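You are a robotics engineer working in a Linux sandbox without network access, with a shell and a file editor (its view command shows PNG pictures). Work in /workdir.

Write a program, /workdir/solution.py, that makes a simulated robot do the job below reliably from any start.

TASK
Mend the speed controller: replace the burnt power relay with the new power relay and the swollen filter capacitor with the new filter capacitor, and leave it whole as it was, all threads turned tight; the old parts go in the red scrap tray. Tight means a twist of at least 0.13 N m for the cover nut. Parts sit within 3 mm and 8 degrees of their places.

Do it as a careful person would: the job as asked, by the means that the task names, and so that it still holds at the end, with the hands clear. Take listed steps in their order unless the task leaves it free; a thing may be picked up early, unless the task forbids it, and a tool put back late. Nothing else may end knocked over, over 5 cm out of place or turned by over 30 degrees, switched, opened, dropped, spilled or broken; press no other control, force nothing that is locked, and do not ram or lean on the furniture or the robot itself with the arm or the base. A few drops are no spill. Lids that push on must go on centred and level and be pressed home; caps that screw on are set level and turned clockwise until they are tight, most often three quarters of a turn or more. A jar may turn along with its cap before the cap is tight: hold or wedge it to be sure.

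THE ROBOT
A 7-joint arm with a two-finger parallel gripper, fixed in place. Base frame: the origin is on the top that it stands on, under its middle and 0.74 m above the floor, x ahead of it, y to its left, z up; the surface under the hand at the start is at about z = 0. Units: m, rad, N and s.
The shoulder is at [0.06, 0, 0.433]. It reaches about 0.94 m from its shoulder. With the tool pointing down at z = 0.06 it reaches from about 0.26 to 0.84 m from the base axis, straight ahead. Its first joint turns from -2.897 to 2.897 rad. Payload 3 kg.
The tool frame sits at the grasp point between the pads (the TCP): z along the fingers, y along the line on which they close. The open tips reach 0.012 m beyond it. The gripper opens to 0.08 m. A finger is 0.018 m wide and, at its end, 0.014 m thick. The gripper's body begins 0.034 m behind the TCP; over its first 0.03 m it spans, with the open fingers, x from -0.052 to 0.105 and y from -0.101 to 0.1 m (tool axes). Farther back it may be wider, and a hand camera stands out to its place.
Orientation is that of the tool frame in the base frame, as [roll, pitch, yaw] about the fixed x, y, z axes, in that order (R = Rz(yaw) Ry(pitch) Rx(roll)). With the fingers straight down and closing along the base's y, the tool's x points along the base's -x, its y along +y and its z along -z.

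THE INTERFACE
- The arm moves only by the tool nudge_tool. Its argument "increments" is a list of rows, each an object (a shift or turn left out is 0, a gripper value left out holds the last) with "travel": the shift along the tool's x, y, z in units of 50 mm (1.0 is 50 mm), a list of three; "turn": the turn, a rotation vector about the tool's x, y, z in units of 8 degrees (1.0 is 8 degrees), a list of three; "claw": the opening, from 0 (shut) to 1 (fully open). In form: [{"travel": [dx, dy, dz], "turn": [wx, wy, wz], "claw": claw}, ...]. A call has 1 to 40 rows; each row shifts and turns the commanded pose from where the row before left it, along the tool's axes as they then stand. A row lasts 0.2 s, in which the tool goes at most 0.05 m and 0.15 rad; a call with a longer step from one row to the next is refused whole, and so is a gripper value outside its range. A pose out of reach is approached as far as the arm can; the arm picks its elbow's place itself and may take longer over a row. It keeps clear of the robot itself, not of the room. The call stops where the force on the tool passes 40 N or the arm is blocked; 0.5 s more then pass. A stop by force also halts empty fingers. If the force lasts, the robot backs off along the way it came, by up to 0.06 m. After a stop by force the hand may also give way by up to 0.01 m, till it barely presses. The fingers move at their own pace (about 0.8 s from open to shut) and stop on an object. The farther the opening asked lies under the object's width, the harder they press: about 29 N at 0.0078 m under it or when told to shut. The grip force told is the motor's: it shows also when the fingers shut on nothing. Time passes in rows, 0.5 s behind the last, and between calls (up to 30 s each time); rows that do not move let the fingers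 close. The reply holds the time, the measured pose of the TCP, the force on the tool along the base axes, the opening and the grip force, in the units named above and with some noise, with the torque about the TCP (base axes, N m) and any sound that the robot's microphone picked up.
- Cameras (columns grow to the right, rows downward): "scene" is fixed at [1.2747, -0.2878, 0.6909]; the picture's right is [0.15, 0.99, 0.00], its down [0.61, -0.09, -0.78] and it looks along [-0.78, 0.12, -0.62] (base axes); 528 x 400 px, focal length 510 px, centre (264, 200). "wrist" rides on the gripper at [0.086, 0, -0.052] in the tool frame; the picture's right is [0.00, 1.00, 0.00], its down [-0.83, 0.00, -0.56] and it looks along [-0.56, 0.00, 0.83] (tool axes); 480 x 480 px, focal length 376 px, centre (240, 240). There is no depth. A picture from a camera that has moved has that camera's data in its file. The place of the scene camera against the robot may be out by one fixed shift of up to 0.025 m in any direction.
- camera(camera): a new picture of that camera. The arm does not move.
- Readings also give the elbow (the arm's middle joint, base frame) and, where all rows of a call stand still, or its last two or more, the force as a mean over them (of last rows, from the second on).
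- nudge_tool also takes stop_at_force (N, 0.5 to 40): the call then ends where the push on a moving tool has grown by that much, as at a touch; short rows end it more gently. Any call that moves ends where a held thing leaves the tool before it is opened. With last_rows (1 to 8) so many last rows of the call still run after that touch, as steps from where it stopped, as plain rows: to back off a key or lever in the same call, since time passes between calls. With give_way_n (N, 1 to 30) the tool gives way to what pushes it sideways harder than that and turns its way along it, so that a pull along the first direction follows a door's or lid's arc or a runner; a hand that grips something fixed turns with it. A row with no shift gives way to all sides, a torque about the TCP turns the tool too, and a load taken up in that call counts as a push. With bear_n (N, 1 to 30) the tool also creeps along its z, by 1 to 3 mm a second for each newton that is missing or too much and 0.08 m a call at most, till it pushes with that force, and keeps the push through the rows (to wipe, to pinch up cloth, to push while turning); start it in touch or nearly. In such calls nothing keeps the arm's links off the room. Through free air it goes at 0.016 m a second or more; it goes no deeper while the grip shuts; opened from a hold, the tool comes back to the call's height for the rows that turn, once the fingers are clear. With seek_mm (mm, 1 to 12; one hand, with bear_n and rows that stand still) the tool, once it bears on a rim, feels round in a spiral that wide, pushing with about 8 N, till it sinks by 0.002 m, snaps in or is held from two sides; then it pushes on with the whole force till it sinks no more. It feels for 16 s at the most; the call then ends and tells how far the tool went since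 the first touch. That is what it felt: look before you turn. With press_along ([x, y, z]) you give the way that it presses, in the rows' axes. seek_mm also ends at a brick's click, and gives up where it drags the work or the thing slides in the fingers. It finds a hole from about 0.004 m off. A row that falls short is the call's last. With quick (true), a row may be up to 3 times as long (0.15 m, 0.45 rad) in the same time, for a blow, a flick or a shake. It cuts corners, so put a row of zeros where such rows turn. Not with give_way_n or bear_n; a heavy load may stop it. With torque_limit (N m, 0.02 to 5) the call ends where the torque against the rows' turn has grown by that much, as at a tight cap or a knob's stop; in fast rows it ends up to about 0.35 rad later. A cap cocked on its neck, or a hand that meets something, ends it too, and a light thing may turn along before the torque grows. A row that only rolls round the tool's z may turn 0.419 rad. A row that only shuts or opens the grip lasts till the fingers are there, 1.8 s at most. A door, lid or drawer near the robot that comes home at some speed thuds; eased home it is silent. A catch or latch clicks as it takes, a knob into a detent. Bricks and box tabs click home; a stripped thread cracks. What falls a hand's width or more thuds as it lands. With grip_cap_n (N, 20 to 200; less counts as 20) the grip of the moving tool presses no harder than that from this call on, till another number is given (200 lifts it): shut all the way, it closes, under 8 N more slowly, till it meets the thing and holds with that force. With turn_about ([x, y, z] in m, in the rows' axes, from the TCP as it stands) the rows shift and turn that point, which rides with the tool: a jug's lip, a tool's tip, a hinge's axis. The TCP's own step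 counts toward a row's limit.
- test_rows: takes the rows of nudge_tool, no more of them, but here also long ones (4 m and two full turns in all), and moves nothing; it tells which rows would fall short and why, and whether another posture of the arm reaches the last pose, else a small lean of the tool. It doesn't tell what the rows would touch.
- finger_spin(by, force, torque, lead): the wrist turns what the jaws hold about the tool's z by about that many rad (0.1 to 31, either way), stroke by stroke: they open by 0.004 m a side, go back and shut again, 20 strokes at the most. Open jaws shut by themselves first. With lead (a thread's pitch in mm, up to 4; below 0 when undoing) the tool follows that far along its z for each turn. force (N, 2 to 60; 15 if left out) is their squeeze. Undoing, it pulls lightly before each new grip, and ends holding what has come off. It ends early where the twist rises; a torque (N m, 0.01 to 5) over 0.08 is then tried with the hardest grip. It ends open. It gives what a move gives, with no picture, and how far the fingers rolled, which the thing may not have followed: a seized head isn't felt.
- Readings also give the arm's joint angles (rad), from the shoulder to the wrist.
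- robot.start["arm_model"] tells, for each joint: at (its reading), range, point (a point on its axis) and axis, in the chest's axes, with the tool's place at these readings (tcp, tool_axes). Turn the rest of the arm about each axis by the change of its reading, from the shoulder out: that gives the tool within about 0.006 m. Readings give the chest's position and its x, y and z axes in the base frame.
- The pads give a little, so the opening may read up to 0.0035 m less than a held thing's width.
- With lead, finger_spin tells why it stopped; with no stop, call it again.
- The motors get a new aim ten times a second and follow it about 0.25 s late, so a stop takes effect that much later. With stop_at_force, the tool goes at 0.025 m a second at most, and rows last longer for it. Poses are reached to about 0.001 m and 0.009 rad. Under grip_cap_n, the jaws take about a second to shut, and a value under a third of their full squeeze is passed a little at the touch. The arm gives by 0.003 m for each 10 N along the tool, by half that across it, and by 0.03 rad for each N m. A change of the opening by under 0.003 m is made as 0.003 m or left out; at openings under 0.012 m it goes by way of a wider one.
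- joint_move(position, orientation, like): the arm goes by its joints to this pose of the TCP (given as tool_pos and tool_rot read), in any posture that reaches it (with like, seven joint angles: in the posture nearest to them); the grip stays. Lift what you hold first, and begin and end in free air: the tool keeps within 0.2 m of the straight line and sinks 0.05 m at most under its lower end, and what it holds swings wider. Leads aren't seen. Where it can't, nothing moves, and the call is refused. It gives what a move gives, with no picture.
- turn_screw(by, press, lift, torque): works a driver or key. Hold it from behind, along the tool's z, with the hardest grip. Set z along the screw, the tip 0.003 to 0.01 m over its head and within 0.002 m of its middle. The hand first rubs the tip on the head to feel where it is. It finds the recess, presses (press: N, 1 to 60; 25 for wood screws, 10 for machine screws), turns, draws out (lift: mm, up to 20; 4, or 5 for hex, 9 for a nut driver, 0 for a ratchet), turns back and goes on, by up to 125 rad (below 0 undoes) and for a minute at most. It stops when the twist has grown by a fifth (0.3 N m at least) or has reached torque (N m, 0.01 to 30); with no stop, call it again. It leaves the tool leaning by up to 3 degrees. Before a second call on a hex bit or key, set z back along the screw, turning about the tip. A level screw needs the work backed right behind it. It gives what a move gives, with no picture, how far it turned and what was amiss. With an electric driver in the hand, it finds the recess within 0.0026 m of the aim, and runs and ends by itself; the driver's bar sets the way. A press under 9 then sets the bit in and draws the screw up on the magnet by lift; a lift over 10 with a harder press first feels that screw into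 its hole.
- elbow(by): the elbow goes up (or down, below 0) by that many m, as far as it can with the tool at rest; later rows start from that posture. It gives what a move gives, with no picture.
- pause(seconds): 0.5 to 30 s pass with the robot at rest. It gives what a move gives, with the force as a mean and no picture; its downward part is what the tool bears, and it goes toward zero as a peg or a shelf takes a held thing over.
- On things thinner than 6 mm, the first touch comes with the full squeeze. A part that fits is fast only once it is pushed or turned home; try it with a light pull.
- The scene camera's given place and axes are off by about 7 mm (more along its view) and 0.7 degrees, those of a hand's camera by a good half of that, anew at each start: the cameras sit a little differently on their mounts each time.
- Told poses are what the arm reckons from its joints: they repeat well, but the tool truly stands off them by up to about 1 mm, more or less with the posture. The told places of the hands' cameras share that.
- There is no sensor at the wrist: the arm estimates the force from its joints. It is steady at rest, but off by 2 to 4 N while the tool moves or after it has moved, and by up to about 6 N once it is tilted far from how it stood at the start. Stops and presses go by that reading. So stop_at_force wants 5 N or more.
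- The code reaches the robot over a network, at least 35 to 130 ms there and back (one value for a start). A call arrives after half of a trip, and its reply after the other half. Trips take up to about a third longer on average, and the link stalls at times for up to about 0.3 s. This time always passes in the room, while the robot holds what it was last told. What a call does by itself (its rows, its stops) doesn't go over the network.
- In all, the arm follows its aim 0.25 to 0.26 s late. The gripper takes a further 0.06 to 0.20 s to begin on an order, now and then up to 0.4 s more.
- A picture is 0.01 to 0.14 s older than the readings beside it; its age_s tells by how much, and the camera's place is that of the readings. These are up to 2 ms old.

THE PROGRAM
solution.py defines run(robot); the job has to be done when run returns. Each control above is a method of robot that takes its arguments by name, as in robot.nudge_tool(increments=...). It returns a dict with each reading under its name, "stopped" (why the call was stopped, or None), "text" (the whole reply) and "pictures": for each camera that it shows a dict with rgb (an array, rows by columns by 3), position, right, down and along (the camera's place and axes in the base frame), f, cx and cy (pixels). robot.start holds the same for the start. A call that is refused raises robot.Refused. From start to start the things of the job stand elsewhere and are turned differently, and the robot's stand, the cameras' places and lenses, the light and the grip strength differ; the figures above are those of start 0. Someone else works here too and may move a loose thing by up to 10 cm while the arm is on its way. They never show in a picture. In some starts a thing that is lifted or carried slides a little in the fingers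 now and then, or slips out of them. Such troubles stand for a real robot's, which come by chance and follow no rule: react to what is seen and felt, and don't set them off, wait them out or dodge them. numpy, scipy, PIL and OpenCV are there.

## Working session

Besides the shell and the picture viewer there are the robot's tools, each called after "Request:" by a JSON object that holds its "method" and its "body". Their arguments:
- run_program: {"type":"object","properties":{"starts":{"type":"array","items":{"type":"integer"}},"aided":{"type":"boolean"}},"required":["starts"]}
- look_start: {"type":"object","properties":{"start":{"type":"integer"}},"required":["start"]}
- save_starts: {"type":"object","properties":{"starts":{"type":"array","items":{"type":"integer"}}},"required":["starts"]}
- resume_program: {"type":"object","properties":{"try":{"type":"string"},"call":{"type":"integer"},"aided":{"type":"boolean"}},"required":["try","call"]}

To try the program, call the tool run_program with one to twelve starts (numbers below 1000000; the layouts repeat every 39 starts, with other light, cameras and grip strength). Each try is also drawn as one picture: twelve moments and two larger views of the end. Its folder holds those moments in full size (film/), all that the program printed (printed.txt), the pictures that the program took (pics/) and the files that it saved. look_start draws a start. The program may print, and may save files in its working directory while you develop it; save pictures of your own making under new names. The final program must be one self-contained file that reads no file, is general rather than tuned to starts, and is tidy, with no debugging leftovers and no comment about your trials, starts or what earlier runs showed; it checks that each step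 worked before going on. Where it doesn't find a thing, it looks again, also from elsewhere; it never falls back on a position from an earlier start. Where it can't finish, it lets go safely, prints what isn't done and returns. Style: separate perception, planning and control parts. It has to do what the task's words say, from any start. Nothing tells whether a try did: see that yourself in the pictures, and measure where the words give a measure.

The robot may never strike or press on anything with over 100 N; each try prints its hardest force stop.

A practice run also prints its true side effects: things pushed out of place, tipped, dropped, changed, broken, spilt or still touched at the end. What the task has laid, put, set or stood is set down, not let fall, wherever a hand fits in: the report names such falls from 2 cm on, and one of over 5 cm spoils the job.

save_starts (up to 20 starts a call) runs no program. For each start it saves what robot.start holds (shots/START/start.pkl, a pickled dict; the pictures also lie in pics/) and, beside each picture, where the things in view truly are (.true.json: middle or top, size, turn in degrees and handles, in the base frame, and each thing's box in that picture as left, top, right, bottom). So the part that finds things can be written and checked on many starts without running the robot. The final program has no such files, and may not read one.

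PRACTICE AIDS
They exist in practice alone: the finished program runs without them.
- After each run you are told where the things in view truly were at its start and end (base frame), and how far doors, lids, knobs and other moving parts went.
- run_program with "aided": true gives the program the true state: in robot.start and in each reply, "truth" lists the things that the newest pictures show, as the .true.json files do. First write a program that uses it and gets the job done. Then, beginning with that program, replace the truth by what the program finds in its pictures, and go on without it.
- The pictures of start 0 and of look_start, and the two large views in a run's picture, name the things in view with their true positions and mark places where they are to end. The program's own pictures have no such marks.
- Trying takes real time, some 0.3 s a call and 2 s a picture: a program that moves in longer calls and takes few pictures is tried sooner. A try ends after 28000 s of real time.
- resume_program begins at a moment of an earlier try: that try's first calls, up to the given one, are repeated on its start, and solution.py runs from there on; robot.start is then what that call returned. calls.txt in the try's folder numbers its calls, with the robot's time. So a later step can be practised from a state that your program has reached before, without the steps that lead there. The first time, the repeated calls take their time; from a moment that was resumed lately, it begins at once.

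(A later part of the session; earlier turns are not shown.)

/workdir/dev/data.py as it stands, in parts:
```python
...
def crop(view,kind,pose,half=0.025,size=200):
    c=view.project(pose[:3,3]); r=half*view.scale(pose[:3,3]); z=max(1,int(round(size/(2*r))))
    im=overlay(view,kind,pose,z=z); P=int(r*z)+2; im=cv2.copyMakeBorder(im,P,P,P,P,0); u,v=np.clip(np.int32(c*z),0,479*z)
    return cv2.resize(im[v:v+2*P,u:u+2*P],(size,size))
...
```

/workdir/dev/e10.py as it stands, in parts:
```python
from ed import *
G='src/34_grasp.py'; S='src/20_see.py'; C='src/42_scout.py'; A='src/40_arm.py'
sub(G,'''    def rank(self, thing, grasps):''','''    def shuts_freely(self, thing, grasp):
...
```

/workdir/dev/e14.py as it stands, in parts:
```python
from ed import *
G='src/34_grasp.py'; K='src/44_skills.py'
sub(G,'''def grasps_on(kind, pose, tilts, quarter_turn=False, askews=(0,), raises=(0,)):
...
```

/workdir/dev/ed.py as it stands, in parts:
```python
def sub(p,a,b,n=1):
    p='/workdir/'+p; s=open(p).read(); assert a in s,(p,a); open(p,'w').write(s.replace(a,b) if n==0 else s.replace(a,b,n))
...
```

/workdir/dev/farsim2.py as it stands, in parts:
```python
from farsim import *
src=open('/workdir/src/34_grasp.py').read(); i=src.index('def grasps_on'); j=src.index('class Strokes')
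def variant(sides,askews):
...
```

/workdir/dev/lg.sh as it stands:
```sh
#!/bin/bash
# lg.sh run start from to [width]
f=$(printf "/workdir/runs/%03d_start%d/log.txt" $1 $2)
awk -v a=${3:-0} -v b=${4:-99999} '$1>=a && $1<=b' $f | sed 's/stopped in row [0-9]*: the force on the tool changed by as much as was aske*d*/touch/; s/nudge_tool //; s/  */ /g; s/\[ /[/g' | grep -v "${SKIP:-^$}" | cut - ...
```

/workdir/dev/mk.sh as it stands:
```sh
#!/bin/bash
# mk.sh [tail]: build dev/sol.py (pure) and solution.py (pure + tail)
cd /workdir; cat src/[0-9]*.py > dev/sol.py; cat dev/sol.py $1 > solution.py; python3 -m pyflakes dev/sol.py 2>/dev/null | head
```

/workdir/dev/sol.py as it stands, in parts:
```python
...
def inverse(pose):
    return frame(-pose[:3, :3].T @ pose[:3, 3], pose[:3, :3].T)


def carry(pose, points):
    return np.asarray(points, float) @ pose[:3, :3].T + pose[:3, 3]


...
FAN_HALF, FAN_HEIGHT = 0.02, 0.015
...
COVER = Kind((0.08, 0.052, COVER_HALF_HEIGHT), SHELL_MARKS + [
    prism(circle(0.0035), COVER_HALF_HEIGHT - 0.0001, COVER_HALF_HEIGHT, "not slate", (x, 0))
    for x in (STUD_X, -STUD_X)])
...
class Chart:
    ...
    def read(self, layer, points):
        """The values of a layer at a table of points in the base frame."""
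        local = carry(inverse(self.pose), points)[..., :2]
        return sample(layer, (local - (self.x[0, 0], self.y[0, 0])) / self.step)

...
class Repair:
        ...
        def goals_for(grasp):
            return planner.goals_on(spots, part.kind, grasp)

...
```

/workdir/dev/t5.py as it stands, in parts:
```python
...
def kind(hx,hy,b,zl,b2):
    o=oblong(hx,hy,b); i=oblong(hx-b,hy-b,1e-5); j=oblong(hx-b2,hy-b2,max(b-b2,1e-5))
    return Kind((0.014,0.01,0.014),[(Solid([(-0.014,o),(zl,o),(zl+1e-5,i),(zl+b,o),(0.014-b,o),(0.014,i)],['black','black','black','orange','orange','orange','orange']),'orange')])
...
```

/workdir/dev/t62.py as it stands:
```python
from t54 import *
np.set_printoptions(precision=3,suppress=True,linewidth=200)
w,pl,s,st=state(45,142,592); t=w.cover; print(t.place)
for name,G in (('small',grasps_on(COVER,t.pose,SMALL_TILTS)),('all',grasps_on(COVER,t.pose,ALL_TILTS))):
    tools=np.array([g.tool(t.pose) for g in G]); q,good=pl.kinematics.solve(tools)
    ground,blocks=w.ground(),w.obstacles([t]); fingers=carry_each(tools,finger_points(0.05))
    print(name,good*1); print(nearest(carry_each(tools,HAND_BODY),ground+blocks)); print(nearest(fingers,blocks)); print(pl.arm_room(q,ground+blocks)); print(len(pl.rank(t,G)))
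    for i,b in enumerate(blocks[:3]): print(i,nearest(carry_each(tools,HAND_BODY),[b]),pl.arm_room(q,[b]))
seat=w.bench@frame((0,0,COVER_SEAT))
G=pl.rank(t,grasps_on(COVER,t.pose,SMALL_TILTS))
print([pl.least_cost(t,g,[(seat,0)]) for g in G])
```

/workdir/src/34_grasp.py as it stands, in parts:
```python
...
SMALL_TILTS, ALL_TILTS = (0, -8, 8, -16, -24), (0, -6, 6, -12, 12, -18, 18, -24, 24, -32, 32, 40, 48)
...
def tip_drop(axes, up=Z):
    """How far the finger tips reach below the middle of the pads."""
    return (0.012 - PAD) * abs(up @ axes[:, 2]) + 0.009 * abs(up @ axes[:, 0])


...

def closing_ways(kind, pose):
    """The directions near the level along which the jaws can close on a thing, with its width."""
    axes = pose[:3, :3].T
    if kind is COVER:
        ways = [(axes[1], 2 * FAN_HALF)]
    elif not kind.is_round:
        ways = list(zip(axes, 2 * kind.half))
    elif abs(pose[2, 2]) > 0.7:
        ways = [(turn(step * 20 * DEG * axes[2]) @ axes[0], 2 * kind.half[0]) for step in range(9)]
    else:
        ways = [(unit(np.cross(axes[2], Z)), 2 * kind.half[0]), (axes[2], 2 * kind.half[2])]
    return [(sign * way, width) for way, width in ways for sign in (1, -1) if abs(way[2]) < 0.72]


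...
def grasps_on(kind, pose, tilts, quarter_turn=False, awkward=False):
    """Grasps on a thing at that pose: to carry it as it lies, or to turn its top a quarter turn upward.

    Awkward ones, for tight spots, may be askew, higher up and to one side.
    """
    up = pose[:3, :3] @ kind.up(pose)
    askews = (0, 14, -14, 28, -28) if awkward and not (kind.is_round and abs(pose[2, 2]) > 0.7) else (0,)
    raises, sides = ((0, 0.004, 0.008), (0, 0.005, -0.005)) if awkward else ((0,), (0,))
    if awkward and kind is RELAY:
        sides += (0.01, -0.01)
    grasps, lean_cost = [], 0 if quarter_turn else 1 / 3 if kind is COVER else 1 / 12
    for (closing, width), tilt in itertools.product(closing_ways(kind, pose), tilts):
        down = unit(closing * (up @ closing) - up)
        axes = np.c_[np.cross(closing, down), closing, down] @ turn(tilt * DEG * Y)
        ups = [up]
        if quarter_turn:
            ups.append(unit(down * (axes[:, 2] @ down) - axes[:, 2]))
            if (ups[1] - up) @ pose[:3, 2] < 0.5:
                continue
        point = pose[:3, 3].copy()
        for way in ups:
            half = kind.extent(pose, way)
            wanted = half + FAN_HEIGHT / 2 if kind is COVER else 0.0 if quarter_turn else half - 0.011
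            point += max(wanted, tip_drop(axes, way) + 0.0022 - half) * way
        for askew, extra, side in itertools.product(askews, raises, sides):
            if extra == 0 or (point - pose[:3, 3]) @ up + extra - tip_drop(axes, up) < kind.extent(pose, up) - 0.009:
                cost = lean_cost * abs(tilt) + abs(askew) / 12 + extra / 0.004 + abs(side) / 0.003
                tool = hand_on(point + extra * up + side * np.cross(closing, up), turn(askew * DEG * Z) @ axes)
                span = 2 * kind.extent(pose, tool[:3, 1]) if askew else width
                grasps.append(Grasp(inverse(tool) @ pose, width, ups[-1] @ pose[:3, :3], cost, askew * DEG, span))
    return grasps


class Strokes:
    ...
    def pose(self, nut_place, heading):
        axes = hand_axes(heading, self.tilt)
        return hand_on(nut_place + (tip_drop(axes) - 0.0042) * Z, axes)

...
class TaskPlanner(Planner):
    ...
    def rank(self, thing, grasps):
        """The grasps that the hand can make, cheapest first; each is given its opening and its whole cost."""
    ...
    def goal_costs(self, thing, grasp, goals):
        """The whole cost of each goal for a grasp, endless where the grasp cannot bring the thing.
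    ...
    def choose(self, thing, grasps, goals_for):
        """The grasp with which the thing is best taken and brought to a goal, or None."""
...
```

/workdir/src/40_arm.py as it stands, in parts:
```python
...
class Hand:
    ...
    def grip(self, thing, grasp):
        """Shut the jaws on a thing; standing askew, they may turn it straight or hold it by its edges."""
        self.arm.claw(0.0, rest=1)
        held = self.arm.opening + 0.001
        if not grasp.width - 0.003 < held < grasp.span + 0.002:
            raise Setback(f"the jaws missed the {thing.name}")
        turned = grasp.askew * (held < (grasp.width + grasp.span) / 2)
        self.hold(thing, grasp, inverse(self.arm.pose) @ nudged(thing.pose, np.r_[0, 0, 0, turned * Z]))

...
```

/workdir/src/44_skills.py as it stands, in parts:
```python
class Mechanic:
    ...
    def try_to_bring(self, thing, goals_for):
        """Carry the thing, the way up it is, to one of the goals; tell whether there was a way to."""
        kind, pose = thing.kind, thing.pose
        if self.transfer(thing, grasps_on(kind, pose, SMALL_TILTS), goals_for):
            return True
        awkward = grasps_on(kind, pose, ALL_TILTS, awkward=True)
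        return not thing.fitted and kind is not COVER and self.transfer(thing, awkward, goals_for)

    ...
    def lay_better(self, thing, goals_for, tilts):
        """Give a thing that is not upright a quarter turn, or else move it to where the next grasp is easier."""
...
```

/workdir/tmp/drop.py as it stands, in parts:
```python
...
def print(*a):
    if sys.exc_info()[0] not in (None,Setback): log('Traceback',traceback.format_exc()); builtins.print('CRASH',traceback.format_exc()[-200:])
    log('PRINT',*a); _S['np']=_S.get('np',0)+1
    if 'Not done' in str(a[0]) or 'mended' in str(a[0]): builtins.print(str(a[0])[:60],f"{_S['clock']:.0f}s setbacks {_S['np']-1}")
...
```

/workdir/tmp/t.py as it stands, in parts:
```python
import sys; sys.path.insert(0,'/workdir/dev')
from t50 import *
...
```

```bash
cd /workdir && dev/lg.sh 45 157 405 480 250
```

```text
 405 753.1 ! pop F [0.4, 0.1, -0.8] z 0.0923 o 0.0207
 407 753.9 measure_load [-1.2 0.5 11.8] pitch-0.7 m0.62 swollen capacitor [26.6 -21.1 80.3] up1 yaw-0 err[0.1 -0.2 -2.7] t0
 407 753.9 put_down
 408 756.4 INJECT swollen capacitor [39.2 -27.6 82.2] up1 yaw9
 410 759.1 PRINT scrap the swollen capacitor: the swollen capacitor slipped out of the fingers
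 410 759.1 let_go
 423 772.9 take_stock cover [360.2 59.6 28. ] up0 yaw90 err[-0.1 0.1 0. ] t0 | scrap tray [204.6 -10.1 19. ] up0 yaw1 err[-0.7 -0.4 0. ] t0 | first nut [129.6 -99.8 14.5] up0 yaw165 err[-0.3 -1.8 -0.5] t0 | second nut [66.4 -99.4 14.5] up0 yaw-135 er
 423 772.9 inspect swollen capacitor
 432 786.8 = swollen capacitor [59.3 -33.3 43. ] up90 yaw75 err[0.6 -1.5 -0. ] t91
 432 786.8 pick swollen capacitor
 436 799.3 recheck swollen capacitor [59.8 -32.8 43. ] up90 yaw75 err[-0.1 -1.5 -0. ] t91 m0.95
 439 804.5 lower left 0.1 off[0.2 0.1] F[-0.5, 0.1, 0.3]
 440 805.9 PRINT scrap the swollen capacitor: the jaws missed the swollen capacitor
 440 805.9 let_go
 453 822.0 take_stock cover [360.2 59.6 28. ] up0 yaw90 err[-0.1 0.1 0. ] t0 | scrap tray [204.6 -10.1 19. ] up0 yaw1 err[-0.7 -0.4 0. ] t0 | first nut [129.6 -99.8 14.5] up0 yaw165 err[-0.3 -1.8 -0.5] t0 | second nut [66.4 -99.4 14.5] up0 yaw-135 er
 453 822.0 inspect swollen capacitor
 462 836.4 = swollen capacitor [58.7 -33.1 43. ] up90 yaw75 err[-0.1 -1.1 -0. ] t90
 462 836.4 pick swollen capacitor
 466 851.9 recheck swollen capacitor [58.3 -34.3 43. ] up90 yaw75 err[1. -0.5 -0. ] t90 m0.98
 469 857.0 lower left 0.4 off[0.4 0. ] F[0.4, -0.2, 0.1]
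 470 858.4 PRINT scrap the swollen capacitor: the jaws missed the swollen capacitor
 470 858.4 let_go
```

```bash
cd /workdir && cat > /tmp/e.py <<'EOF'
import sys; sys.path.insert(0,'/workdir/dev')
from ed import *
sub('src/34_grasp.py','''def closing_ways(kind, pose):
    """The directions near the level along which the jaws can close on a thing, with its width."""
    axes = pose[:3, :3].T
    if kind is COVER:
        ways = [(axes[1], 2 * FAN_HALF)]
''','''def closing_ways(kind, pose, awkward):
    """The directions near the level along which the jaws can close on a thing, with its width.

    The cover is taken by its fan, as a rule across.
    """
    axes = pose[:3, :3].T
    if kind is COVER:
        ways = [(axis, 2 * FAN_HALF) for axis in (axes[:2] if awkward else axes[1:2])]
''')
sub('src/34_grasp.py','''    askews = (0, 14, -14, 28, -28) if awkward and not (kind.is_round and abs(pose[2, 2]) > 0.7) else (0,)
''','''    square_only = kind is COVER or (kind.is_round and abs(pose[2, 2]) > 0.7)
    askews = (0, 14, -14, 28, -28) if awkward and not square_only else (0,)
''')
sub('src/34_grasp.py','itertools.product(closing_ways(kind, pose), tilts)','itertools.product(closing_ways(kind, pose, awkward), tilts)')
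sub('src/34_grasp.py','''            wanted = half + FAN_HEIGHT / 2 if kind is COVER else 0.0 if quarter_turn else half - 0.011
            point += max(wanted, tip_drop(axes, way) + 0.0022 - half) * way
''','''            lowest = tip_drop(axes, way) + (half + 0.002 if kind is COVER else 0.0022 - half)
            point += max(lowest, 0.0 if quarter_turn else half - 0.011) * way
''')
sub('src/44_skills.py','''        return not thing.fitted and kind is not COVER and self.transfer(thing, awkward, goals_for)''','''        return not thing.fitted and self.transfer(thing, awkward, goals_for)''')
sub('src/40_arm.py','held < grasp.span + 0.002:','held < grasp.span + 0.006:')
EOF
python3 /tmp/e.py; dev/mk.sh; cat >> dev/t62.py <<'EOF'
G=grasps_on(COVER,t.pose,ALL_TILTS,awkward=True); R=pl.rank(t,G); print(len(G),len(R),[(round(g.cost,1),np.round(g.in_hand[:3,3],4).tolist()) for g in R[:5]])
print([np.round(g.in_hand[:3,3],4) for g in grasps_on(COVER,t.pose,SMALL_TILTS)[:5]])
class M(Mechanic):
    def __init__(s): s.planner,s.world=pl,w
    def transfer(s,thing,grasps,goals_for):
        g=pl.choose(thing,grasps,goals_for); print('transfer',g and g.cost)
        if g:
            GG=goals_for(g); thing.pose=GG[np.argmin(pl.goal_costs(thing,g,GG))][0]; print(carry(inverse(w.bench),thing.place))
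        return g is not None
M().lay_better(t,lambda g:[(seat,0)],SMALL_TILTS)
print(pl.choose(t,grasps_on(COVER,t.pose,SMALL_TILTS),lambda g:[(seat,0)]))
EOF
OMP_NUM_THREADS=1 python3 dev/t62.py | tail -8
```

```text
2 [0.011 0.012 0.012 0.012 0.012 0.011 0.015 0.011 0.018 0.011 0.023 0.027 0.03  0.011 0.012 0.012 0.012 0.012 0.015 0.011 0.018 0.011 0.023 0.011 0.012 0.012] [-0.036 -0.015 -0.037  0.003 -0.027  0.012 -0.029  0.016 -0.036  0.018 -0.042 -0.039 -0.03   0.003 -0.007  0.013 -0.019  0.022 -0.026  0.03  -0.035  0.03  -0.041  0.03   0.03   0.03 ]
[]
156 16 [(np.float64(4.1), [0.005, 0.0, 0.042]), (np.float64(4.4), [-0.0038, -0.0, 0.0427]), (np.float64(5.4), [-0.0088, -0.0, 0.0422]), (np.float64(8.6), [-0.0126, 0.0, 0.0419]), (np.float64(10.9), [0.0209, 0.0, 0.0399])]
[array([0.   , 0.   , 0.042]), array([0.005, 0.   , 0.043]), array([-0.005,  0.   ,  0.043]), array([0.01 , 0.   , 0.043]), array([ 0.016, -0.   ,  0.042])]
transfer None
transfer 4.374657493215263
[ 0.36  -0.12   0.028]
<sol.Grasp object at 0x7faf0f1beb50>
```

```bash
cd /workdir && ls runs/045_start142/state*; sed -n '581,585p' runs/045_start142/calls.txt; sed -i "s/^RESUMES=.*/RESUMES={915:('045_start142',502)}/" dev/trace.py; dev/mk.sh dev/trace.py
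```

```text
runs/045_start142/state0.pkl
runs/045_start142/state154.pkl
runs/045_start142/state257.pkl
runs/045_start142/state26.pkl
runs/045_start142/state288.pkl
runs/045_start142/state419.pkl
runs/045_start142/state450.pkl
runs/045_start142/state502.pkl
runs/045_start142/state748.pkl
runs/045_start142/state90.pkl
581 916.8 s nudge_tool
582 917.5 s nudge_tool
583 918.3 s nudge_tool
584 920.3 s joint_move
585 921.1 s nudge_tool
```

Request:
{"method": "resume_program", "body": {"try": "045_start142", "call": 583, "aided": true}}

```text
start 142: the program ran to its end; ended at 1504 s after 389 calls; force stops 0; side effects: none; picture: runs/046_start142/film.png
truly, at the start (base frame, m): vented cover middle [0.371, 0.562, 0.055], turned -135.0 degrees; cover nut middle [0.416, 0.607, 0.083], turned -135.0 degrees; cover nut middle [0.326, 0.517, 0.083], turned -135.0 degrees; new power relay middle [0.503, 0.588, 0.018], turned -60.0 degrees; new filter capacitor middle [0.173, 0.471, 0.023], turned -135.0 degrees; red scrap tray top [0.262, 0.403, 0.012], turned 45.0 degrees; speed controller leaflet middle [0.529, 0.382, 0.133], turned -136.0 degrees; scrap tray middle [0.262, 0.403, 0.019], turned -135.0 degrees; speed controller base middle [0.371, 0.562, 0.045], turned -135.0 degrees; repair jig middle [0.364, 0.569, 0.006], turned -135.0 degrees; yellow bench cloth middle [0.306, 0.111, 0.024], its own corners [[0.371, 0.085, 0.002], [0.313, 0.02, 0.021], [0.212, 0.101, 0.014], [0.43, 0.144, 0.001]], 17% lying open
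truly, at the end (base frame, m): vented cover middle [0.371, 0.56, 0.055], turned -135.0 degrees; cover nut middle [0.416, 0.606, 0.083], turned 33.0 degrees; cover nut middle [0.325, 0.515, 0.083], turned 13.0 degrees; burnt power relay middle [0.283, 0.423, 0.026], turned -121.0 degrees; swollen filter capacitor middle [0.24, 0.38, 0.029], turned 30.0 degrees; red scrap tray top [0.261, 0.402, 0.012], turned 45.0 degrees; scrap tray middle [0.261, 0.402, 0.019], turned -135.0 degrees; speed controller base middle [0.371, 0.56, 0.045], turned -135.0 degrees; repair jig middle [0.364, 0.568, 0.006], turned -135.0 degrees; speed controller leaflet middle [0.531, 0.381, 0.133], turned -135.0 degrees; yellow bench cloth middle [0.306, 0.111, 0.024], its own corners [[0.371, 0.085, 0.002], [0.313, 0.02, 0.021], [0.212, 0.101, 0.014], [0.43, 0.144, 0.001]], 17% lying open
The controller is mended. 1504s setbacks 0
```

```bash
cd /workdir && dev/mk.sh && cmp solution.py dev/sol.py && awk 'length>120' solution.py; grep -n -i "truth\|pickle\|open(\|start [0-9]\|trial\|debug\|TODO" solution.py; cat > tmp/unused.py <<'EOF'
import ast,collections,re
src=open('/workdir/solution.py').read(); t=ast.parse(src)
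words=collections.Counter(re.findall(r'[A-Za-z_][A-Za-z_0-9]*',src))
for n in ast.walk(t):
    if isinstance(n,(ast.FunctionDef,ast.ClassDef)) and words[n.name]<2 and n.name not in('run','__init__'): print('unused def',n.name)
    if isinstance(n,ast.Name) and isinstance(n.ctx,ast.Store) and words[n.id]<2: print('unused name',n.id,n.lineno)
    if isinstance(n,ast.Attribute) and isinstance(n.ctx,ast.Store) and words[n.attr]<2: print('unused attr',n.attr,n.lineno)
    if isinstance(n,ast.FunctionDef):
        loads={m.id for m in ast.walk(n) if isinstance(m,ast.Name) and isinstance(m.ctx,ast.Load)}
        for m in ast.walk(n):
            if isinstance(m,ast.Name) and isinstance(m.ctx,ast.Store) and m.id not in loads and m.id!='_': print('unused local',n.name,m.id,m.lineno)
        for a in n.args.args:
            if a.arg not in loads and a.arg!='self': print('unused arg',n.name,a.arg)
EOF
python3 tmp/unused.py; wc -l solution.py; cp solution.py tmp/final_candidate_2.py; rm -rf tmp/src_candidate_2; cp -r src tmp/src_candidate_2
```

```text
2494 solution.py
```

Request:
{"method": "run_program", "body": {"starts": [1024,1025,1026,1027,1028,1029,1030,1031,1032,1033,1034,1035]}}

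```text
start 1024: the program ran to its end; ended at 1352 s after 864 calls; force stops 0; side effects: none; picture: runs/047_start1024/film.png
truly, at the start (base frame, m): vented cover middle [0.336, 0.598, 0.055], turned -135.0 degrees; cover nut middle [0.381, 0.643, 0.083], turned -135.0 degrees; cover nut middle [0.291, 0.552, 0.083], turned -135.0 degrees; new power relay middle [0.421, 0.689, 0.018], turned 153.0 degrees; new filter capacitor middle [0.178, 0.499, 0.019], turned -41.0 degrees; red scrap tray top [0.226, 0.438, 0.012], turned 45.0 degrees; scrap tray middle [0.226, 0.438, 0.019], turned -135.0 degrees; speed controller base middle [0.336, 0.598, 0.045], turned -135.0 degrees; repair jig middle [0.329, 0.605, 0.006], turned -135.0 degrees; speed controller leaflet middle [0.503, 0.41, 0.133], turned -137.0 degrees; yellow bench cloth middle [0.27, 0.146, 0.024], its own corners [[0.336, 0.121, 0.002], [0.277, 0.055, 0.021], [0.177, 0.136, 0.014], [0.395, 0.179, 0.001]], 17% lying open
truly, at the end (base frame, m): vented cover middle [0.335, 0.595, 0.055], turned -135.0 degrees; cover nut middle [0.38, 0.641, 0.083], turned 16.0 degrees; cover nut middle [0.289, 0.551, 0.083], turned 140.0 degrees; burnt power relay middle [0.246, 0.458, 0.026], turned 60.0 degrees; swollen filter capacitor middle [0.203, 0.416, 0.029], turned -150.0 degrees; red scrap tray top [0.225, 0.437, 0.012], turned 45.0 degrees; scrap tray middle [0.225, 0.437, 0.019], turned -135.0 degrees; speed controller base middle [0.335, 0.596, 0.045], turned -135.0 degrees; repair jig middle [0.328, 0.603, 0.006], turned -135.0 degrees; speed controller leaflet middle [0.503, 0.41, 0.133], turned -137.0 degrees; yellow bench cloth middle [0.27, 0.146, 0.024], its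 own corners [[0.336, 0.121, 0.002], [0.277, 0.055, 0.021], [0.177, 0.136, 0.014], [0.395, 0.179, 0.001]], 17% lying open
The controller is mended.

start 1025: the program ran to its end; ended at 1296 s after 787 calls; force stops 0; side effects: none; picture: runs/047_start1025/film.png
truly, at the start (base frame, m): vented cover middle [0.407, 0.527, 0.055], turned -135.0 degrees; cover nut middle [0.452, 0.572, 0.083], turned -135.0 degrees; cover nut middle [0.361, 0.481, 0.083], turned -135.0 degrees; new power relay middle [0.267, 0.598, 0.014], turned -80.0 degrees; new filter capacitor middle [0.208, 0.436, 0.023], turned -135.0 degrees; red scrap tray top [0.267, 0.348, 0.012], turned -115.0 degrees; scrap tray middle [0.267, 0.348, 0.019], turned 65.0 degrees; speed controller base middle [0.407, 0.527, 0.045], turned -135.0 degrees; repair jig middle [0.4, 0.534, 0.006], turned -135.0 degrees; speed controller leaflet middle [0.619, 0.33, 0.133], turned -128.0 degrees
truly, at the end (base frame, m): vented cover middle [0.405, 0.525, 0.055], turned -135.0 degrees; cover nut middle [0.451, 0.57, 0.083], turned 83.0 degrees; cover nut middle [0.36, 0.48, 0.083], turned 33.0 degrees; burnt power relay middle [0.254, 0.319, 0.026], turned -120.0 degrees; swollen filter capacitor middle [0.279, 0.374, 0.029], turned -150.0 degrees; red scrap tray top [0.266, 0.347, 0.012], turned -115.0 degrees; scrap tray middle [0.266, 0.347, 0.019], turned 65.0 degrees; speed controller base middle [0.406, 0.525, 0.045], turned -135.0 degrees; repair jig middle [0.399, 0.533, 0.006], turned -135.0 degrees; speed controller leaflet middle [0.619, 0.33, 0.133], turned -128.0 degrees; yellow bench cloth middle [0.341, 0.075, 0.024], its own corners [[0.407, 0.05, 0.002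], [0.348, -0.016, 0.021], [0.248, 0.065, 0.014], [0.466, 0.108, 0.001]], 17% lying open
The controller is mended.

start 1026: the program ran to its end; ended at 1742 s after 1005 calls; force stops 0; side effects: none; picture: runs/047_start1026/film.png
truly, at the start (base frame, m): vented cover middle [0.704, -0.371, 0.055], turned 135.0 degrees; cover nut middle [0.749, -0.416, 0.083], turned 135.0 degrees; cover nut middle [0.658, -0.326, 0.083], turned 135.0 degrees; new power relay middle [0.644, -0.245, 0.018], turned -161.0 degrees; new filter capacitor middle [0.576, -0.186, 0.019], turned -143.0 degrees; red scrap tray top [0.545, -0.261, 0.012], turned -45.0 degrees; scrap tray middle [0.545, -0.261, 0.019], turned 135.0 degrees; yellow bench cloth middle [0.252, -0.306, 0.024], its own corners [[0.227, -0.371, 0.002], [0.161, -0.313, 0.021], [0.242, -0.212, 0.014], [0.285, -0.43, 0.001]], 17% lying open; speed controller base middle [0.704, -0.371, 0.045], turned 135.0 degrees; repair jig middle [0.711, -0.364, 0.006], turned 135.0 degrees; speed controller leaflet middle [0.52, -0.57, 0.133], turned 123.0 degrees
truly, at the end (base frame, m): vented cover middle [0.704, -0.373, 0.055], turned 135.0 degrees; cover nut middle [0.749, -0.418, 0.083], turned 112.0 degrees; cover nut middle [0.659, -0.327, 0.083], turned 132.0 degrees; burnt power relay middle [0.567, -0.284, 0.026], turned -30.0 degrees; swollen filter capacitor middle [0.525, -0.244, 0.029], turned -90.0 degrees; red scrap tray top [0.545, -0.263, 0.012], turned -45.0 degrees; scrap tray middle [0.545, -0.263, 0.019], turned 135.0 degrees; speed controller base middle [0.704, -0.372, 0.045], turned 135.0 degrees; repair jig middle [0.711, -0.365, 0.006], turned 135.0 degrees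; speed controller leaflet middle [0.52, -0.57, 0.133], turned 123.0 degrees; yellow bench cloth middle [0.252, -0.306, 0.024], its own corners [[0.227, -0.371, 0.002], [0.161, -0.313, 0.021], [0.242, -0.212, 0.014], [0.285, -0.43, 0.001]], 17% lying open
fit the new capacitor: the new capacitor slipped out of the fingers
The controller is mended.

start 1027: the program ran to its end; ended at 1562 s after 928 calls; force stops 0; side effects: none; picture: runs/047_start1027/film.png
truly, at the start (base frame, m): vented cover middle [0.81, 0.135, 0.055], turned 180.0 degrees; cover nut middle [0.874, 0.135, 0.083], turned -180.0 degrees; cover nut middle [0.746, 0.135, 0.083], turned -180.0 degrees; new power relay middle [0.654, 0.188, 0.018], turned 175.0 degrees; new filter capacitor middle [0.605, 0.211, 0.023], turned 180.0 degrees; red scrap tray top [0.62, 0.1, 0.012], turned 0.0 degrees; scrap tray middle [0.62, 0.1, 0.019], turned 180.0 degrees
truly, at the end (base frame, m): vented cover middle [0.81, 0.134, 0.055], turned 179.0 degrees; cover nut middle [0.874, 0.134, 0.083], turned 162.0 degrees; cover nut middle [0.746, 0.135, 0.083], turned 12.0 degrees; burnt power relay middle [0.651, 0.1, 0.026], turned 0.0 degrees; swollen filter capacitor middle [0.591, 0.098, 0.029], turned -30.0 degrees; red scrap tray top [0.62, 0.099, 0.012], turned 0.0 degrees; scrap tray middle [0.62, 0.099, 0.019], turned 180.0 degrees; speed controller base middle [0.81, 0.134, 0.045], turned 180.0 degrees; repair jig middle [0.81, 0.144, 0.006], turned 180.0 degrees; speed controller leaflet middle [0.799, -0.147, 0.133], turned 174.0 degrees; yellow bench cloth middle [0.445, -0.138, 0.024], its own corners [[0.473, -0.202, 0.002], [0.385, -0.207, 0.021], [0.371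, -0.079, 0.014], [0.556, -0.203, 0.001]], 17% lying open
fit the new relay: the hand gets to no place for the new relay
The controller is mended.

start 1028: the program ran to its end; ended at 1403 s after 902 calls; force stops 0; side effects: none; picture: runs/047_start1028/film.png
truly, at the start (base frame, m): vented cover middle [0.336, 0.527, 0.055], turned -135.0 degrees; cover nut middle [0.381, 0.572, 0.083], turned -135.0 degrees; cover nut middle [0.291, 0.482, 0.083], turned -135.0 degrees; new power relay middle [0.452, 0.57, 0.018], turned 67.0 degrees; new filter capacitor middle [0.143, 0.457, 0.019], turned -40.0 degrees; red scrap tray top [0.226, 0.368, 0.012], turned 45.0 degrees; speed controller leaflet middle [0.521, 0.318, 0.133], turned -131.0 degrees; scrap tray middle [0.226, 0.368, 0.019], turned -135.0 degrees; speed controller base middle [0.336, 0.527, 0.045], turned -135.0 degrees; yellow bench cloth middle [0.27, 0.076, 0.024], its own corners [[0.336, 0.05, 0.002], [0.277, -0.016, 0.021], [0.177, 0.065, 0.014], [0.395, 0.108, 0.001]], 17% lying open; repair jig middle [0.329, 0.534, 0.006], turned -135.0 degrees
truly, at the end (base frame, m): vented cover middle [0.334, 0.525, 0.055], turned -135.0 degrees; cover nut middle [0.381, 0.57, 0.083], turned -88.0 degrees; cover nut middle [0.29, 0.48, 0.083], turned -81.0 degrees; burnt power relay middle [0.204, 0.345, 0.026], turned -150.0 degrees; swollen filter capacitor middle [0.247, 0.389, 0.023], turned -32.0 degrees; red scrap tray top [0.226, 0.366, 0.012], turned 45.0 degrees; scrap tray middle [0.226, 0.366, 0.019], turned -135.0 degrees; speed controller base middle [0.335, 0.525, 0.045], turned -135.0 degrees; repair jig middle [0.328, 0.533, 0.006], turned -135.0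 degrees; speed controller leaflet middle [0.521, 0.318, 0.133], turned -131.0 degrees; yellow bench cloth middle [0.27, 0.076, 0.024], its own corners [[0.336, 0.05, 0.002], [0.277, -0.016, 0.021], [0.177, 0.065, 0.014], [0.395, 0.108, 0.001]], 17% lying open
scrap the swollen capacitor: the swollen capacitor slipped out of the fingers
The controller is mended.

start 1029: the program ran to its end; ended at 1633 s after 1051 calls; force stops 0; side effects: none; picture: runs/047_start1029/film.png
truly, at the start (base frame, m): vented cover middle [0.66, 0.035, 0.055], turned 180.0 degrees; cover nut middle [0.724, 0.035, 0.083], turned -180.0 degrees; cover nut middle [0.596, 0.035, 0.083], turned -180.0 degrees; new power relay middle [0.792, 0.069, 0.018], turned 81.0 degrees; new filter capacitor middle [0.477, 0.137, 0.019], turned -99.0 degrees; red scrap tray top [0.47, 0.0, 0.012], turned 0.0 degrees; scrap tray middle [0.47, 0.0, 0.019], turned 180.0 degrees; speed controller base middle [0.66, 0.035, 0.045], turned 180.0 degrees; repair jig middle [0.66, 0.045, 0.006], turned 180.0 degrees
truly, at the end (base frame, m): vented cover middle [0.661, 0.036, 0.055], turned 180.0 degrees; cover nut middle [0.725, 0.035, 0.083], turned 3.0 degrees; cover nut middle [0.597, 0.036, 0.083], turned -149.0 degrees; burnt power relay middle [0.441, 0.001, 0.026], turned 0.0 degrees; swollen filter capacitor middle [0.502, 0.001, 0.029], turned -60.0 degrees; red scrap tray top [0.47, 0.0, 0.012], turned 0.0 degrees; scrap tray middle [0.47, 0.0, 0.019], turned 180.0 degrees; speed controller base middle [0.661, 0.036, 0.045], turned 180.0 degrees; repair jig middle [0.66, 0.045, 0.006], turned 180.0 degrees; speed controller leaflet middle [0.659, -0.24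, 0.133], turned 180.0 degrees; yellow bench cloth middle [0.295, -0.238, 0.024], its own corners [[0.323, -0.302, 0.002], [0.235, -0.307, 0.021], [0.221, -0.179, 0.014], [0.406, -0.303, 0.001]], 17% lying open
take off the cover: the hand gets to no place for the cover
fit the new capacitor: the new capacitor slipped out of the fingers
fit the new capacitor: the new capacitor slipped out of the fingers
fit the new capacitor: the new capacitor slipped out of the fingers
The controller is mended.

start 1030: the program ran to its end; ended at 1340 s after 853 calls; force stops 0; side effects: none; picture: runs/047_start1030/film.png
truly, at the start (base frame, m): vented cover middle [0.371, 0.562, 0.055], turned -135.0 degrees; cover nut middle [0.416, 0.607, 0.083], turned -135.0 degrees; cover nut middle [0.326, 0.517, 0.083], turned -135.0 degrees; new power relay middle [0.243, 0.498, 0.018], turned -177.0 degrees; new filter capacitor middle [0.159, 0.497, 0.019], turned -47.0 degrees; red scrap tray top [0.262, 0.403, 0.012], turned 45.0 degrees; scrap tray middle [0.262, 0.403, 0.019], turned -135.0 degrees; speed controller base middle [0.371, 0.562, 0.045], turned -135.0 degrees; repair jig middle [0.364, 0.569, 0.006], turned -135.0 degrees; speed controller leaflet middle [0.52, 0.378, 0.133], turned -137.0 degrees; yellow bench cloth middle [0.306, 0.111, 0.024], its own corners [[0.371, 0.085, 0.002], [0.313, 0.02, 0.021], [0.212, 0.101, 0.014], [0.43, 0.144, 0.001]], 17% lying open
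truly, at the end (base frame, m): vented cover middle [0.37, 0.562, 0.055], turned -135.0 degrees; cover nut middle [0.416, 0.607, 0.083], turned -133.0 degrees; cover nut middle [0.325, 0.517, 0.083], turned 107.0 degrees; burnt power relay middle [0.281, 0.423, 0.026], turned 30.0 degrees; swollen filter capacitor middle [0.239, 0.381, 0.029], turned 180.0 degrees; red scrap tray top [0.261, 0.403, 0.012], turned 45.0 degrees; scrap tray middle [0.261, 0.403, 0.019], turned -135.0 degrees; speed controller base middle [0.37, 0.562, 0.045], turned -135.0 degrees; repair jig middle [0.363, 0.569, 0.006], turned -135.0 degrees; speed controller leaflet middle [0.52, 0.378, 0.133], turned -137.0 degrees; yellow bench cloth middle [0.306, 0.111, 0.024], its own corners [[0.371, 0.085, 0.002], [0.313, 0.02, 0.021], [0.212, 0.101, 0.014], [0.43, 0.144, 0.001]], 17% lying open
fit the new relay: the jaws missed the new relay
The controller is mended.

start 1031: the program ran to its end; ended at 1344 s after 860 calls; force stops 0; side effects: none; picture: runs/047_start1031/film.png
truly, at the start (base frame, m): vented cover middle [0.371, 0.491, 0.055], turned -135.0 degrees; cover nut middle [0.417, 0.537, 0.083], turned -135.0 degrees; cover nut middle [0.326, 0.446, 0.083], turned -135.0 degrees; new power relay middle [0.244, 0.521, 0.018], turned 16.0 degrees; new filter capacitor middle [0.138, 0.428, 0.019], turned -57.0 degrees; red scrap tray top [0.23, 0.353, 0.012], turned 117.0 degrees; speed controller leaflet middle [0.548, 0.274, 0.133], turned -141.0 degrees; yellow bench cloth middle [0.306, 0.04, 0.024], its own corners [[0.371, 0.015, 0.002], [0.313, -0.051, 0.021], [0.212, 0.03, 0.014], [0.431, 0.073, 0.001]], 17% lying open; scrap tray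 middle [0.23, 0.353, 0.019], turned -63.0 degrees
truly, at the end (base frame, m): vented cover middle [0.37, 0.491, 0.055], turned -135.0 degrees; cover nut middle [0.416, 0.536, 0.083], turned 11.0 degrees; cover nut middle [0.325, 0.446, 0.083], turned -82.0 degrees; burnt power relay middle [0.215, 0.38, 0.026], turned 120.0 degrees; swollen filter capacitor middle [0.243, 0.326, 0.029], turned 60.0 degrees; red scrap tray top [0.229, 0.352, 0.012], turned 117.0 degrees; scrap tray middle [0.229, 0.352, 0.019], turned -63.0 degrees; speed controller base middle [0.37, 0.491, 0.045], turned -135.0 degrees; repair jig middle [0.364, 0.498, 0.006], turned -135.0 degrees; speed controller leaflet middle [0.548, 0.274, 0.133], turned -141.0 degrees; yellow bench cloth middle [0.306, 0.04, 0.024], its own corners [[0.371, 0.015, 0.002], [0.313, -0.051, 0.021], [0.212, 0.03, 0.014], [0.431, 0.073, 0.001]], 17% lying open
The controller is mended.

start 1032: the program ran to its end; ended at 1517 s after 886 calls; force stops 0; side effects: none; picture: runs/047_start1032/film.png
truly, at the start (base frame, m): vented cover middle [0.704, -0.371, 0.055], turned 135.0 degrees; cover nut middle [0.749, -0.416, 0.083], turned 135.0 degrees; cover nut middle [0.658, -0.326, 0.083], turned 135.0 degrees; new power relay middle [0.79, -0.248, 0.01], turned 59.0 degrees; new filter capacitor middle [0.618, -0.132, 0.019], turned -144.0 degrees; red scrap tray top [0.541, -0.234, 0.012], turned 130.0 degrees; yellow bench cloth middle [0.252, -0.306, 0.024], its own corners [[0.227, -0.371, 0.002], [0.161, -0.313, 0.021], [0.242, -0.212, 0.014], [0.285, -0.43, 0.001]], 17% lying open; scrap tray middle [0.541, -0.234, 0.019], turned -50.0 degrees; speed controller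 leaflet middle [0.535, -0.57, 0.133], turned 135.0 degrees
truly, at the end (base frame, m): vented cover middle [0.703, -0.372, 0.055], turned 135.0 degrees; cover nut middle [0.748, -0.417, 0.083], turned 160.0 degrees; cover nut middle [0.658, -0.326, 0.083], turned -148.0 degrees; burnt power relay middle [0.559, -0.257, 0.026], turned 120.0 degrees; swollen filter capacitor middle [0.52, -0.212, 0.029], turned -90.0 degrees; red scrap tray top [0.541, -0.235, 0.012], turned 130.0 degrees; scrap tray middle [0.541, -0.235, 0.019], turned -50.0 degrees; speed controller base middle [0.703, -0.372, 0.045], turned 135.0 degrees; repair jig middle [0.71, -0.365, 0.006], turned 135.0 degrees; yellow bench cloth middle [0.252, -0.306, 0.024], its own corners [[0.227, -0.371, 0.002], [0.161, -0.313, 0.021], [0.242, -0.212, 0.014], [0.285, -0.43, 0.001]], 17% lying open; speed controller leaflet middle [0.535, -0.57, 0.133], turned 135.0 degrees
The controller is mended.

start 1033: the program ran to its end; ended at 1561 s after 958 calls; force stops 0; side effects: none; picture: runs/047_start1033/film.png
truly, at the start (base frame, m): vented cover middle [0.583, 0.35, 0.055], turned -135.0 degrees; cover nut middle [0.629, 0.395, 0.083], turned -135.0 degrees; cover nut middle [0.538, 0.305, 0.083], turned -135.0 degrees; new power relay middle [0.68, 0.46, 0.018], turned 156.0 degrees; new filter capacitor middle [0.264, 0.288, 0.011], turned -170.0 degrees; red scrap tray top [0.474, 0.191, 0.012], turned 45.0 degrees; speed controller base middle [0.583, 0.35, 0.045], turned -135.0 degrees; scrap tray middle [0.474, 0.191, 0.019], turned -135.0 degrees; repair jig middle [0.576, 0.357, 0.006], turned -135.0 degrees
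truly, at the end (base frame, m): vented cover middle [0.585, 0.35, 0.055], turned -135.0 degrees; cover nut middle [0.63, 0.396, 0.083], turned 131.0 degrees; cover nut middle [0.539, 0.306, 0.083], turned 47.0 degrees; burnt power relay middle [0.495, 0.211, 0.026], turned -120.0 degrees; swollen filter capacitor middle [0.453, 0.169, 0.029], turned -180.0 degrees; red scrap tray top [0.474, 0.191, 0.012], turned 45.0 degrees; scrap tray middle [0.474, 0.191, 0.019], turned -135.0 degrees; speed controller base middle [0.584, 0.351, 0.045], turned -135.0 degrees; repair jig middle [0.577, 0.358, 0.006], turned -135.0 degrees; yellow bench cloth middle [0.518, -0.101, 0.024], its own corners [[0.584, -0.127, 0.002], [0.525, -0.193, 0.021], [0.424, -0.112, 0.014], [0.643, -0.069, 0.001]], 17% lying open; speed controller leaflet middle [0.798, 0.15, 0.133], turned -148.0 degrees
fit the new capacitor: the new capacitor slipped out of the fingers
The controller is mended.

start 1034: the program ran to its end; ended at 1355 s after 819 calls; force stops 0; side effects: none; picture: runs/047_start1034/film.png
truly, at the start (base frame, m): vented cover middle [0.407, 0.527, 0.055], turned -135.0 degrees; cover nut middle [0.452, 0.572, 0.083], turned -135.0 degrees; cover nut middle [0.361, 0.481, 0.083], turned -135.0 degrees; new power relay middle [0.286, 0.471, 0.018], turned -83.0 degrees; new filter capacitor middle [0.186, 0.466, 0.019], turned -49.0 degrees; red scrap tray top [0.297, 0.368, 0.012], turned 45.0 degrees; scrap tray middle [0.297, 0.368, 0.019], turned -135.0 degrees; speed controller leaflet middle [0.601, 0.372, 0.133], turned -132.0 degrees; yellow bench cloth middle [0.341, 0.075, 0.024], its own corners [[0.407, 0.05, 0.002], [0.348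, -0.016, 0.021], [0.248, 0.065, 0.014], [0.466, 0.108, 0.001]], 17% lying open; speed controller base middle [0.407, 0.527, 0.045], turned -135.0 degrees; repair jig middle [0.4, 0.534, 0.006], turned -135.0 degrees
truly, at the end (base frame, m): vented cover middle [0.405, 0.525, 0.055], turned -135.0 degrees; cover nut middle [0.451, 0.57, 0.083], turned 93.0 degrees; cover nut middle [0.36, 0.48, 0.083], turned 88.0 degrees; burnt power relay middle [0.318, 0.388, 0.026], turned 60.0 degrees; swollen filter capacitor middle [0.275, 0.345, 0.029], turned 180.0 degrees; red scrap tray top [0.296, 0.366, 0.012], turned 45.0 degrees; scrap tray middle [0.296, 0.366, 0.019], turned -135.0 degrees; speed controller base middle [0.406, 0.525, 0.045], turned -135.0 degrees; repair jig middle [0.399, 0.532, 0.006], turned -135.0 degrees; speed controller leaflet middle [0.601, 0.372, 0.133], turned -132.0 degrees; yellow bench cloth middle [0.341, 0.075, 0.024], its own corners [[0.407, 0.05, 0.002], [0.348, -0.016, 0.021], [0.248, 0.065, 0.014], [0.466, 0.108, 0.001]], 17% lying open
The controller is mended.

start 1035: the program ran to its end; ended at 1676 s after 1015 calls; force stops 0; side effects: none; picture: runs/047_start1035/film.png
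truly, at the start (base frame, m): vented cover middle [0.407, 0.668, 0.055], turned -135.0 degrees; cover nut middle [0.452, 0.713, 0.083], turned -135.0 degrees; cover nut middle [0.361, 0.623, 0.083], turned -135.0 degrees; new power relay middle [0.455, 0.574, 0.018], turned 70.0 degrees; new filter capacitor middle [0.147, 0.689, 0.011], turned 105.0 degrees; red scrap tray top [0.241, 0.54, 0.012], turned -1.0 degrees; scrap tray middle [0.241, 0.54, 0.019], turned 179.0 degrees
truly, at the end (base frame, m): vented cover middle [0.407, 0.67, 0.055], turned -135.0 degrees; cover nut middle [0.452, 0.713, 0.083], turned -76.0 degrees; cover nut middle [0.361, 0.624, 0.083], turned -56.0 degrees; burnt power relay middle [0.272, 0.54, 0.026], turned 0.0 degrees; swollen filter capacitor middle [0.212, 0.541, 0.029], turned -60.0 degrees; red scrap tray top [0.241, 0.54, 0.012], turned -1.0 degrees; scrap tray middle [0.241, 0.54, 0.019], turned 179.0 degrees; speed controller base middle [0.407, 0.669, 0.045], turned -135.0 degrees; repair jig middle [0.4, 0.676, 0.006], turned -135.0 degrees; speed controller leaflet middle [0.589, 0.451, 0.133], turned -138.0 degrees; yellow bench cloth middle [0.341, 0.217, 0.024], its own corners [[0.407, 0.191, 0.002], [0.348, 0.126, 0.021], [0.248, 0.207, 0.014], [0.466, 0.25, 0.001]], 17% lying open
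fit the new relay: the hand gets to no place for the new relay
fit the new capacitor: the new capacitor is not where it was
The controller is mended.
```

```bash
cd /workdir && cat dev/boardsheet.py dev/endsheet.py | head -60; OMP_NUM_THREADS=1 python3 dev/boardsheet.py 47 $(seq 1024 1035); ls tmp/board_*
```

```text
import sys, glob, os, json
import numpy as np
from PIL import Image, ImageDraw
prefix = sys.argv[1]; starts = [int(s) for s in sys.argv[2:]]
sheet = Image.new('RGB', (4*400, ((len(starts)+3)//4)*400))
for k, s in enumerate(starts):
    base = None
    for f in glob.glob(f'shots/{s%39}/pics/*.true.json'):
        for t in json.load(open(f))['things']:
            if t['name'] in ('speed controller base', 'vented cover'): base = t
    c = np.array(base['centre'][:2]); a = np.radians(base['yaw'])
    R = np.array([[np.cos(a), -np.sin(a)], [np.sin(a), np.cos(a)]])
    files = sorted(glob.glob(f'runs/{prefix}_start{s}/pics/*_wrist.png'), key=lambda p: int(os.path.basename(p).split('_')[0]))
    good = []
    for f in files:
        cam = json.load(open(f[:-4]+'.json')); im = np.asarray(Image.open(f).convert('RGB')).astype(float)
        def proj(p):
            d = np.array(p) - cam['position']; z = d @ cam['along']
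            return np.array([cam['cx'] + cam['f']*(d @ cam['right'])/z, cam['cy'] + cam['f']*(d @ cam['down'])/z]), z
        for sign in (1, -1):
            rp, z = proj([*(c + sign*R @ [-0.024, -0.02]), 0.060]); cp, _ = proj([*(c + sign*R @ [0.026, -0.02]), 0.062])
            if z < 0.05 or z > 0.3 or min(*rp, *cp) < 30 or max(*rp, *cp) > 450: continue
            r = np.median(im[int(rp[1])-8:int(rp[1])+9, int(rp[0])-8:int(rp[0])+9].reshape(-1, 3), 0)
            q = np.median(im[int(cp[1])-5:int(cp[1])+6, int(cp[0])-5:int(cp[0])+6].reshape(-1, 3), 0)
            if r[0] > 1.25*r[1] and r[1] > 1.3*r[2] and r[0] > 90 and q[2] > 0.75*q[0] and q.mean() > 60:
                good.append((f, (rp+cp)/2, z))
    if not good:
        print(s, 'none'); continue
    f, mid, z = good[-1]
    half = 376*0.075/z
    im = Image.open(f).convert('RGB').crop((mid[0]-half, mid[1]-half, mid[0]+half, mid[1]+half)).resize((400, 400), Image.LANCZOS)
    ImageDraw.Draw(im).text((4, 4), f'{s} {os.path.basename(f)}', fill=(255, 255, 0))
    sheet.paste(im, (k % 4*400, k//4*400)); print(s, [os.path.basename(g[0])[:-10] for g in good])
sheet.save(f'tmp/board_{prefix}.png')
import sys, glob, os
from PIL import Image, ImageDraw
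run = sys.argv[1]
files = sorted(glob.glob(f'runs/{run}/pics/*_wrist.png'), key=lambda p: int(os.path.basename(p).split('_')[0]))
pick = files[-14:-2]
sheet = Image.new('RGB', (4*360, 3*360))
for i, f in enumerate(pick):
    im = Image.open(f).convert('RGB').resize((360, 360))
    ImageDraw.Draw(im).text((4, 4), os.path.basename(f), fill=(255, 255, 0))
    sheet.paste(im, (i % 4*360, i//4*360))
sheet.save(f'tmp/end_{run}.png')
1024 none
1025 none
1026 none
1027 none
1028 none
1029 none
1030 none
1031 none
1032 none
1033 none
1034 none
1035 none
tmp/board_038.png
tmp/board_47.png
```

```bash
cd /workdir && rm tmp/board_47.png; OMP_NUM_THREADS=1 python3 dev/boardsheet.py 047 $(seq 1024 1035); python3 - <<'EOF'
from PIL import Image, ImageDraw
sheet=Image.new('RGB',(4*440,3*340))
for k,s in enumerate(range(1024,1036)):
    im=Image.open(f'/workdir/runs/047_start{s}/film.png').convert('RGB'); W,H=im.size
    c=im.crop((56,600,584,1000)).resize((440,333)); ImageDraw.Draw(c).text((4,4),str(s),fill=(255,255,0)); sheet.paste(c,(k%4*440,k//4*340))
sheet.save('/workdir/tmp/ends_047.png')
EOF
```

```text
1024 ['571', '574']
1025 ['460', '490', '494', '506']
1026 ['682', '685']
1027 ['549', '552', '554', '581', '585']
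1028 ['574', '610', '613']
1029 ['711', '715']
1030 ['559']
1031 ['566', '570']
1032 ['524', '555', '558']
1033 ['618', '671', '674']
1034 ['485', '490', '521', '525']
1035 ['679', '682']
```

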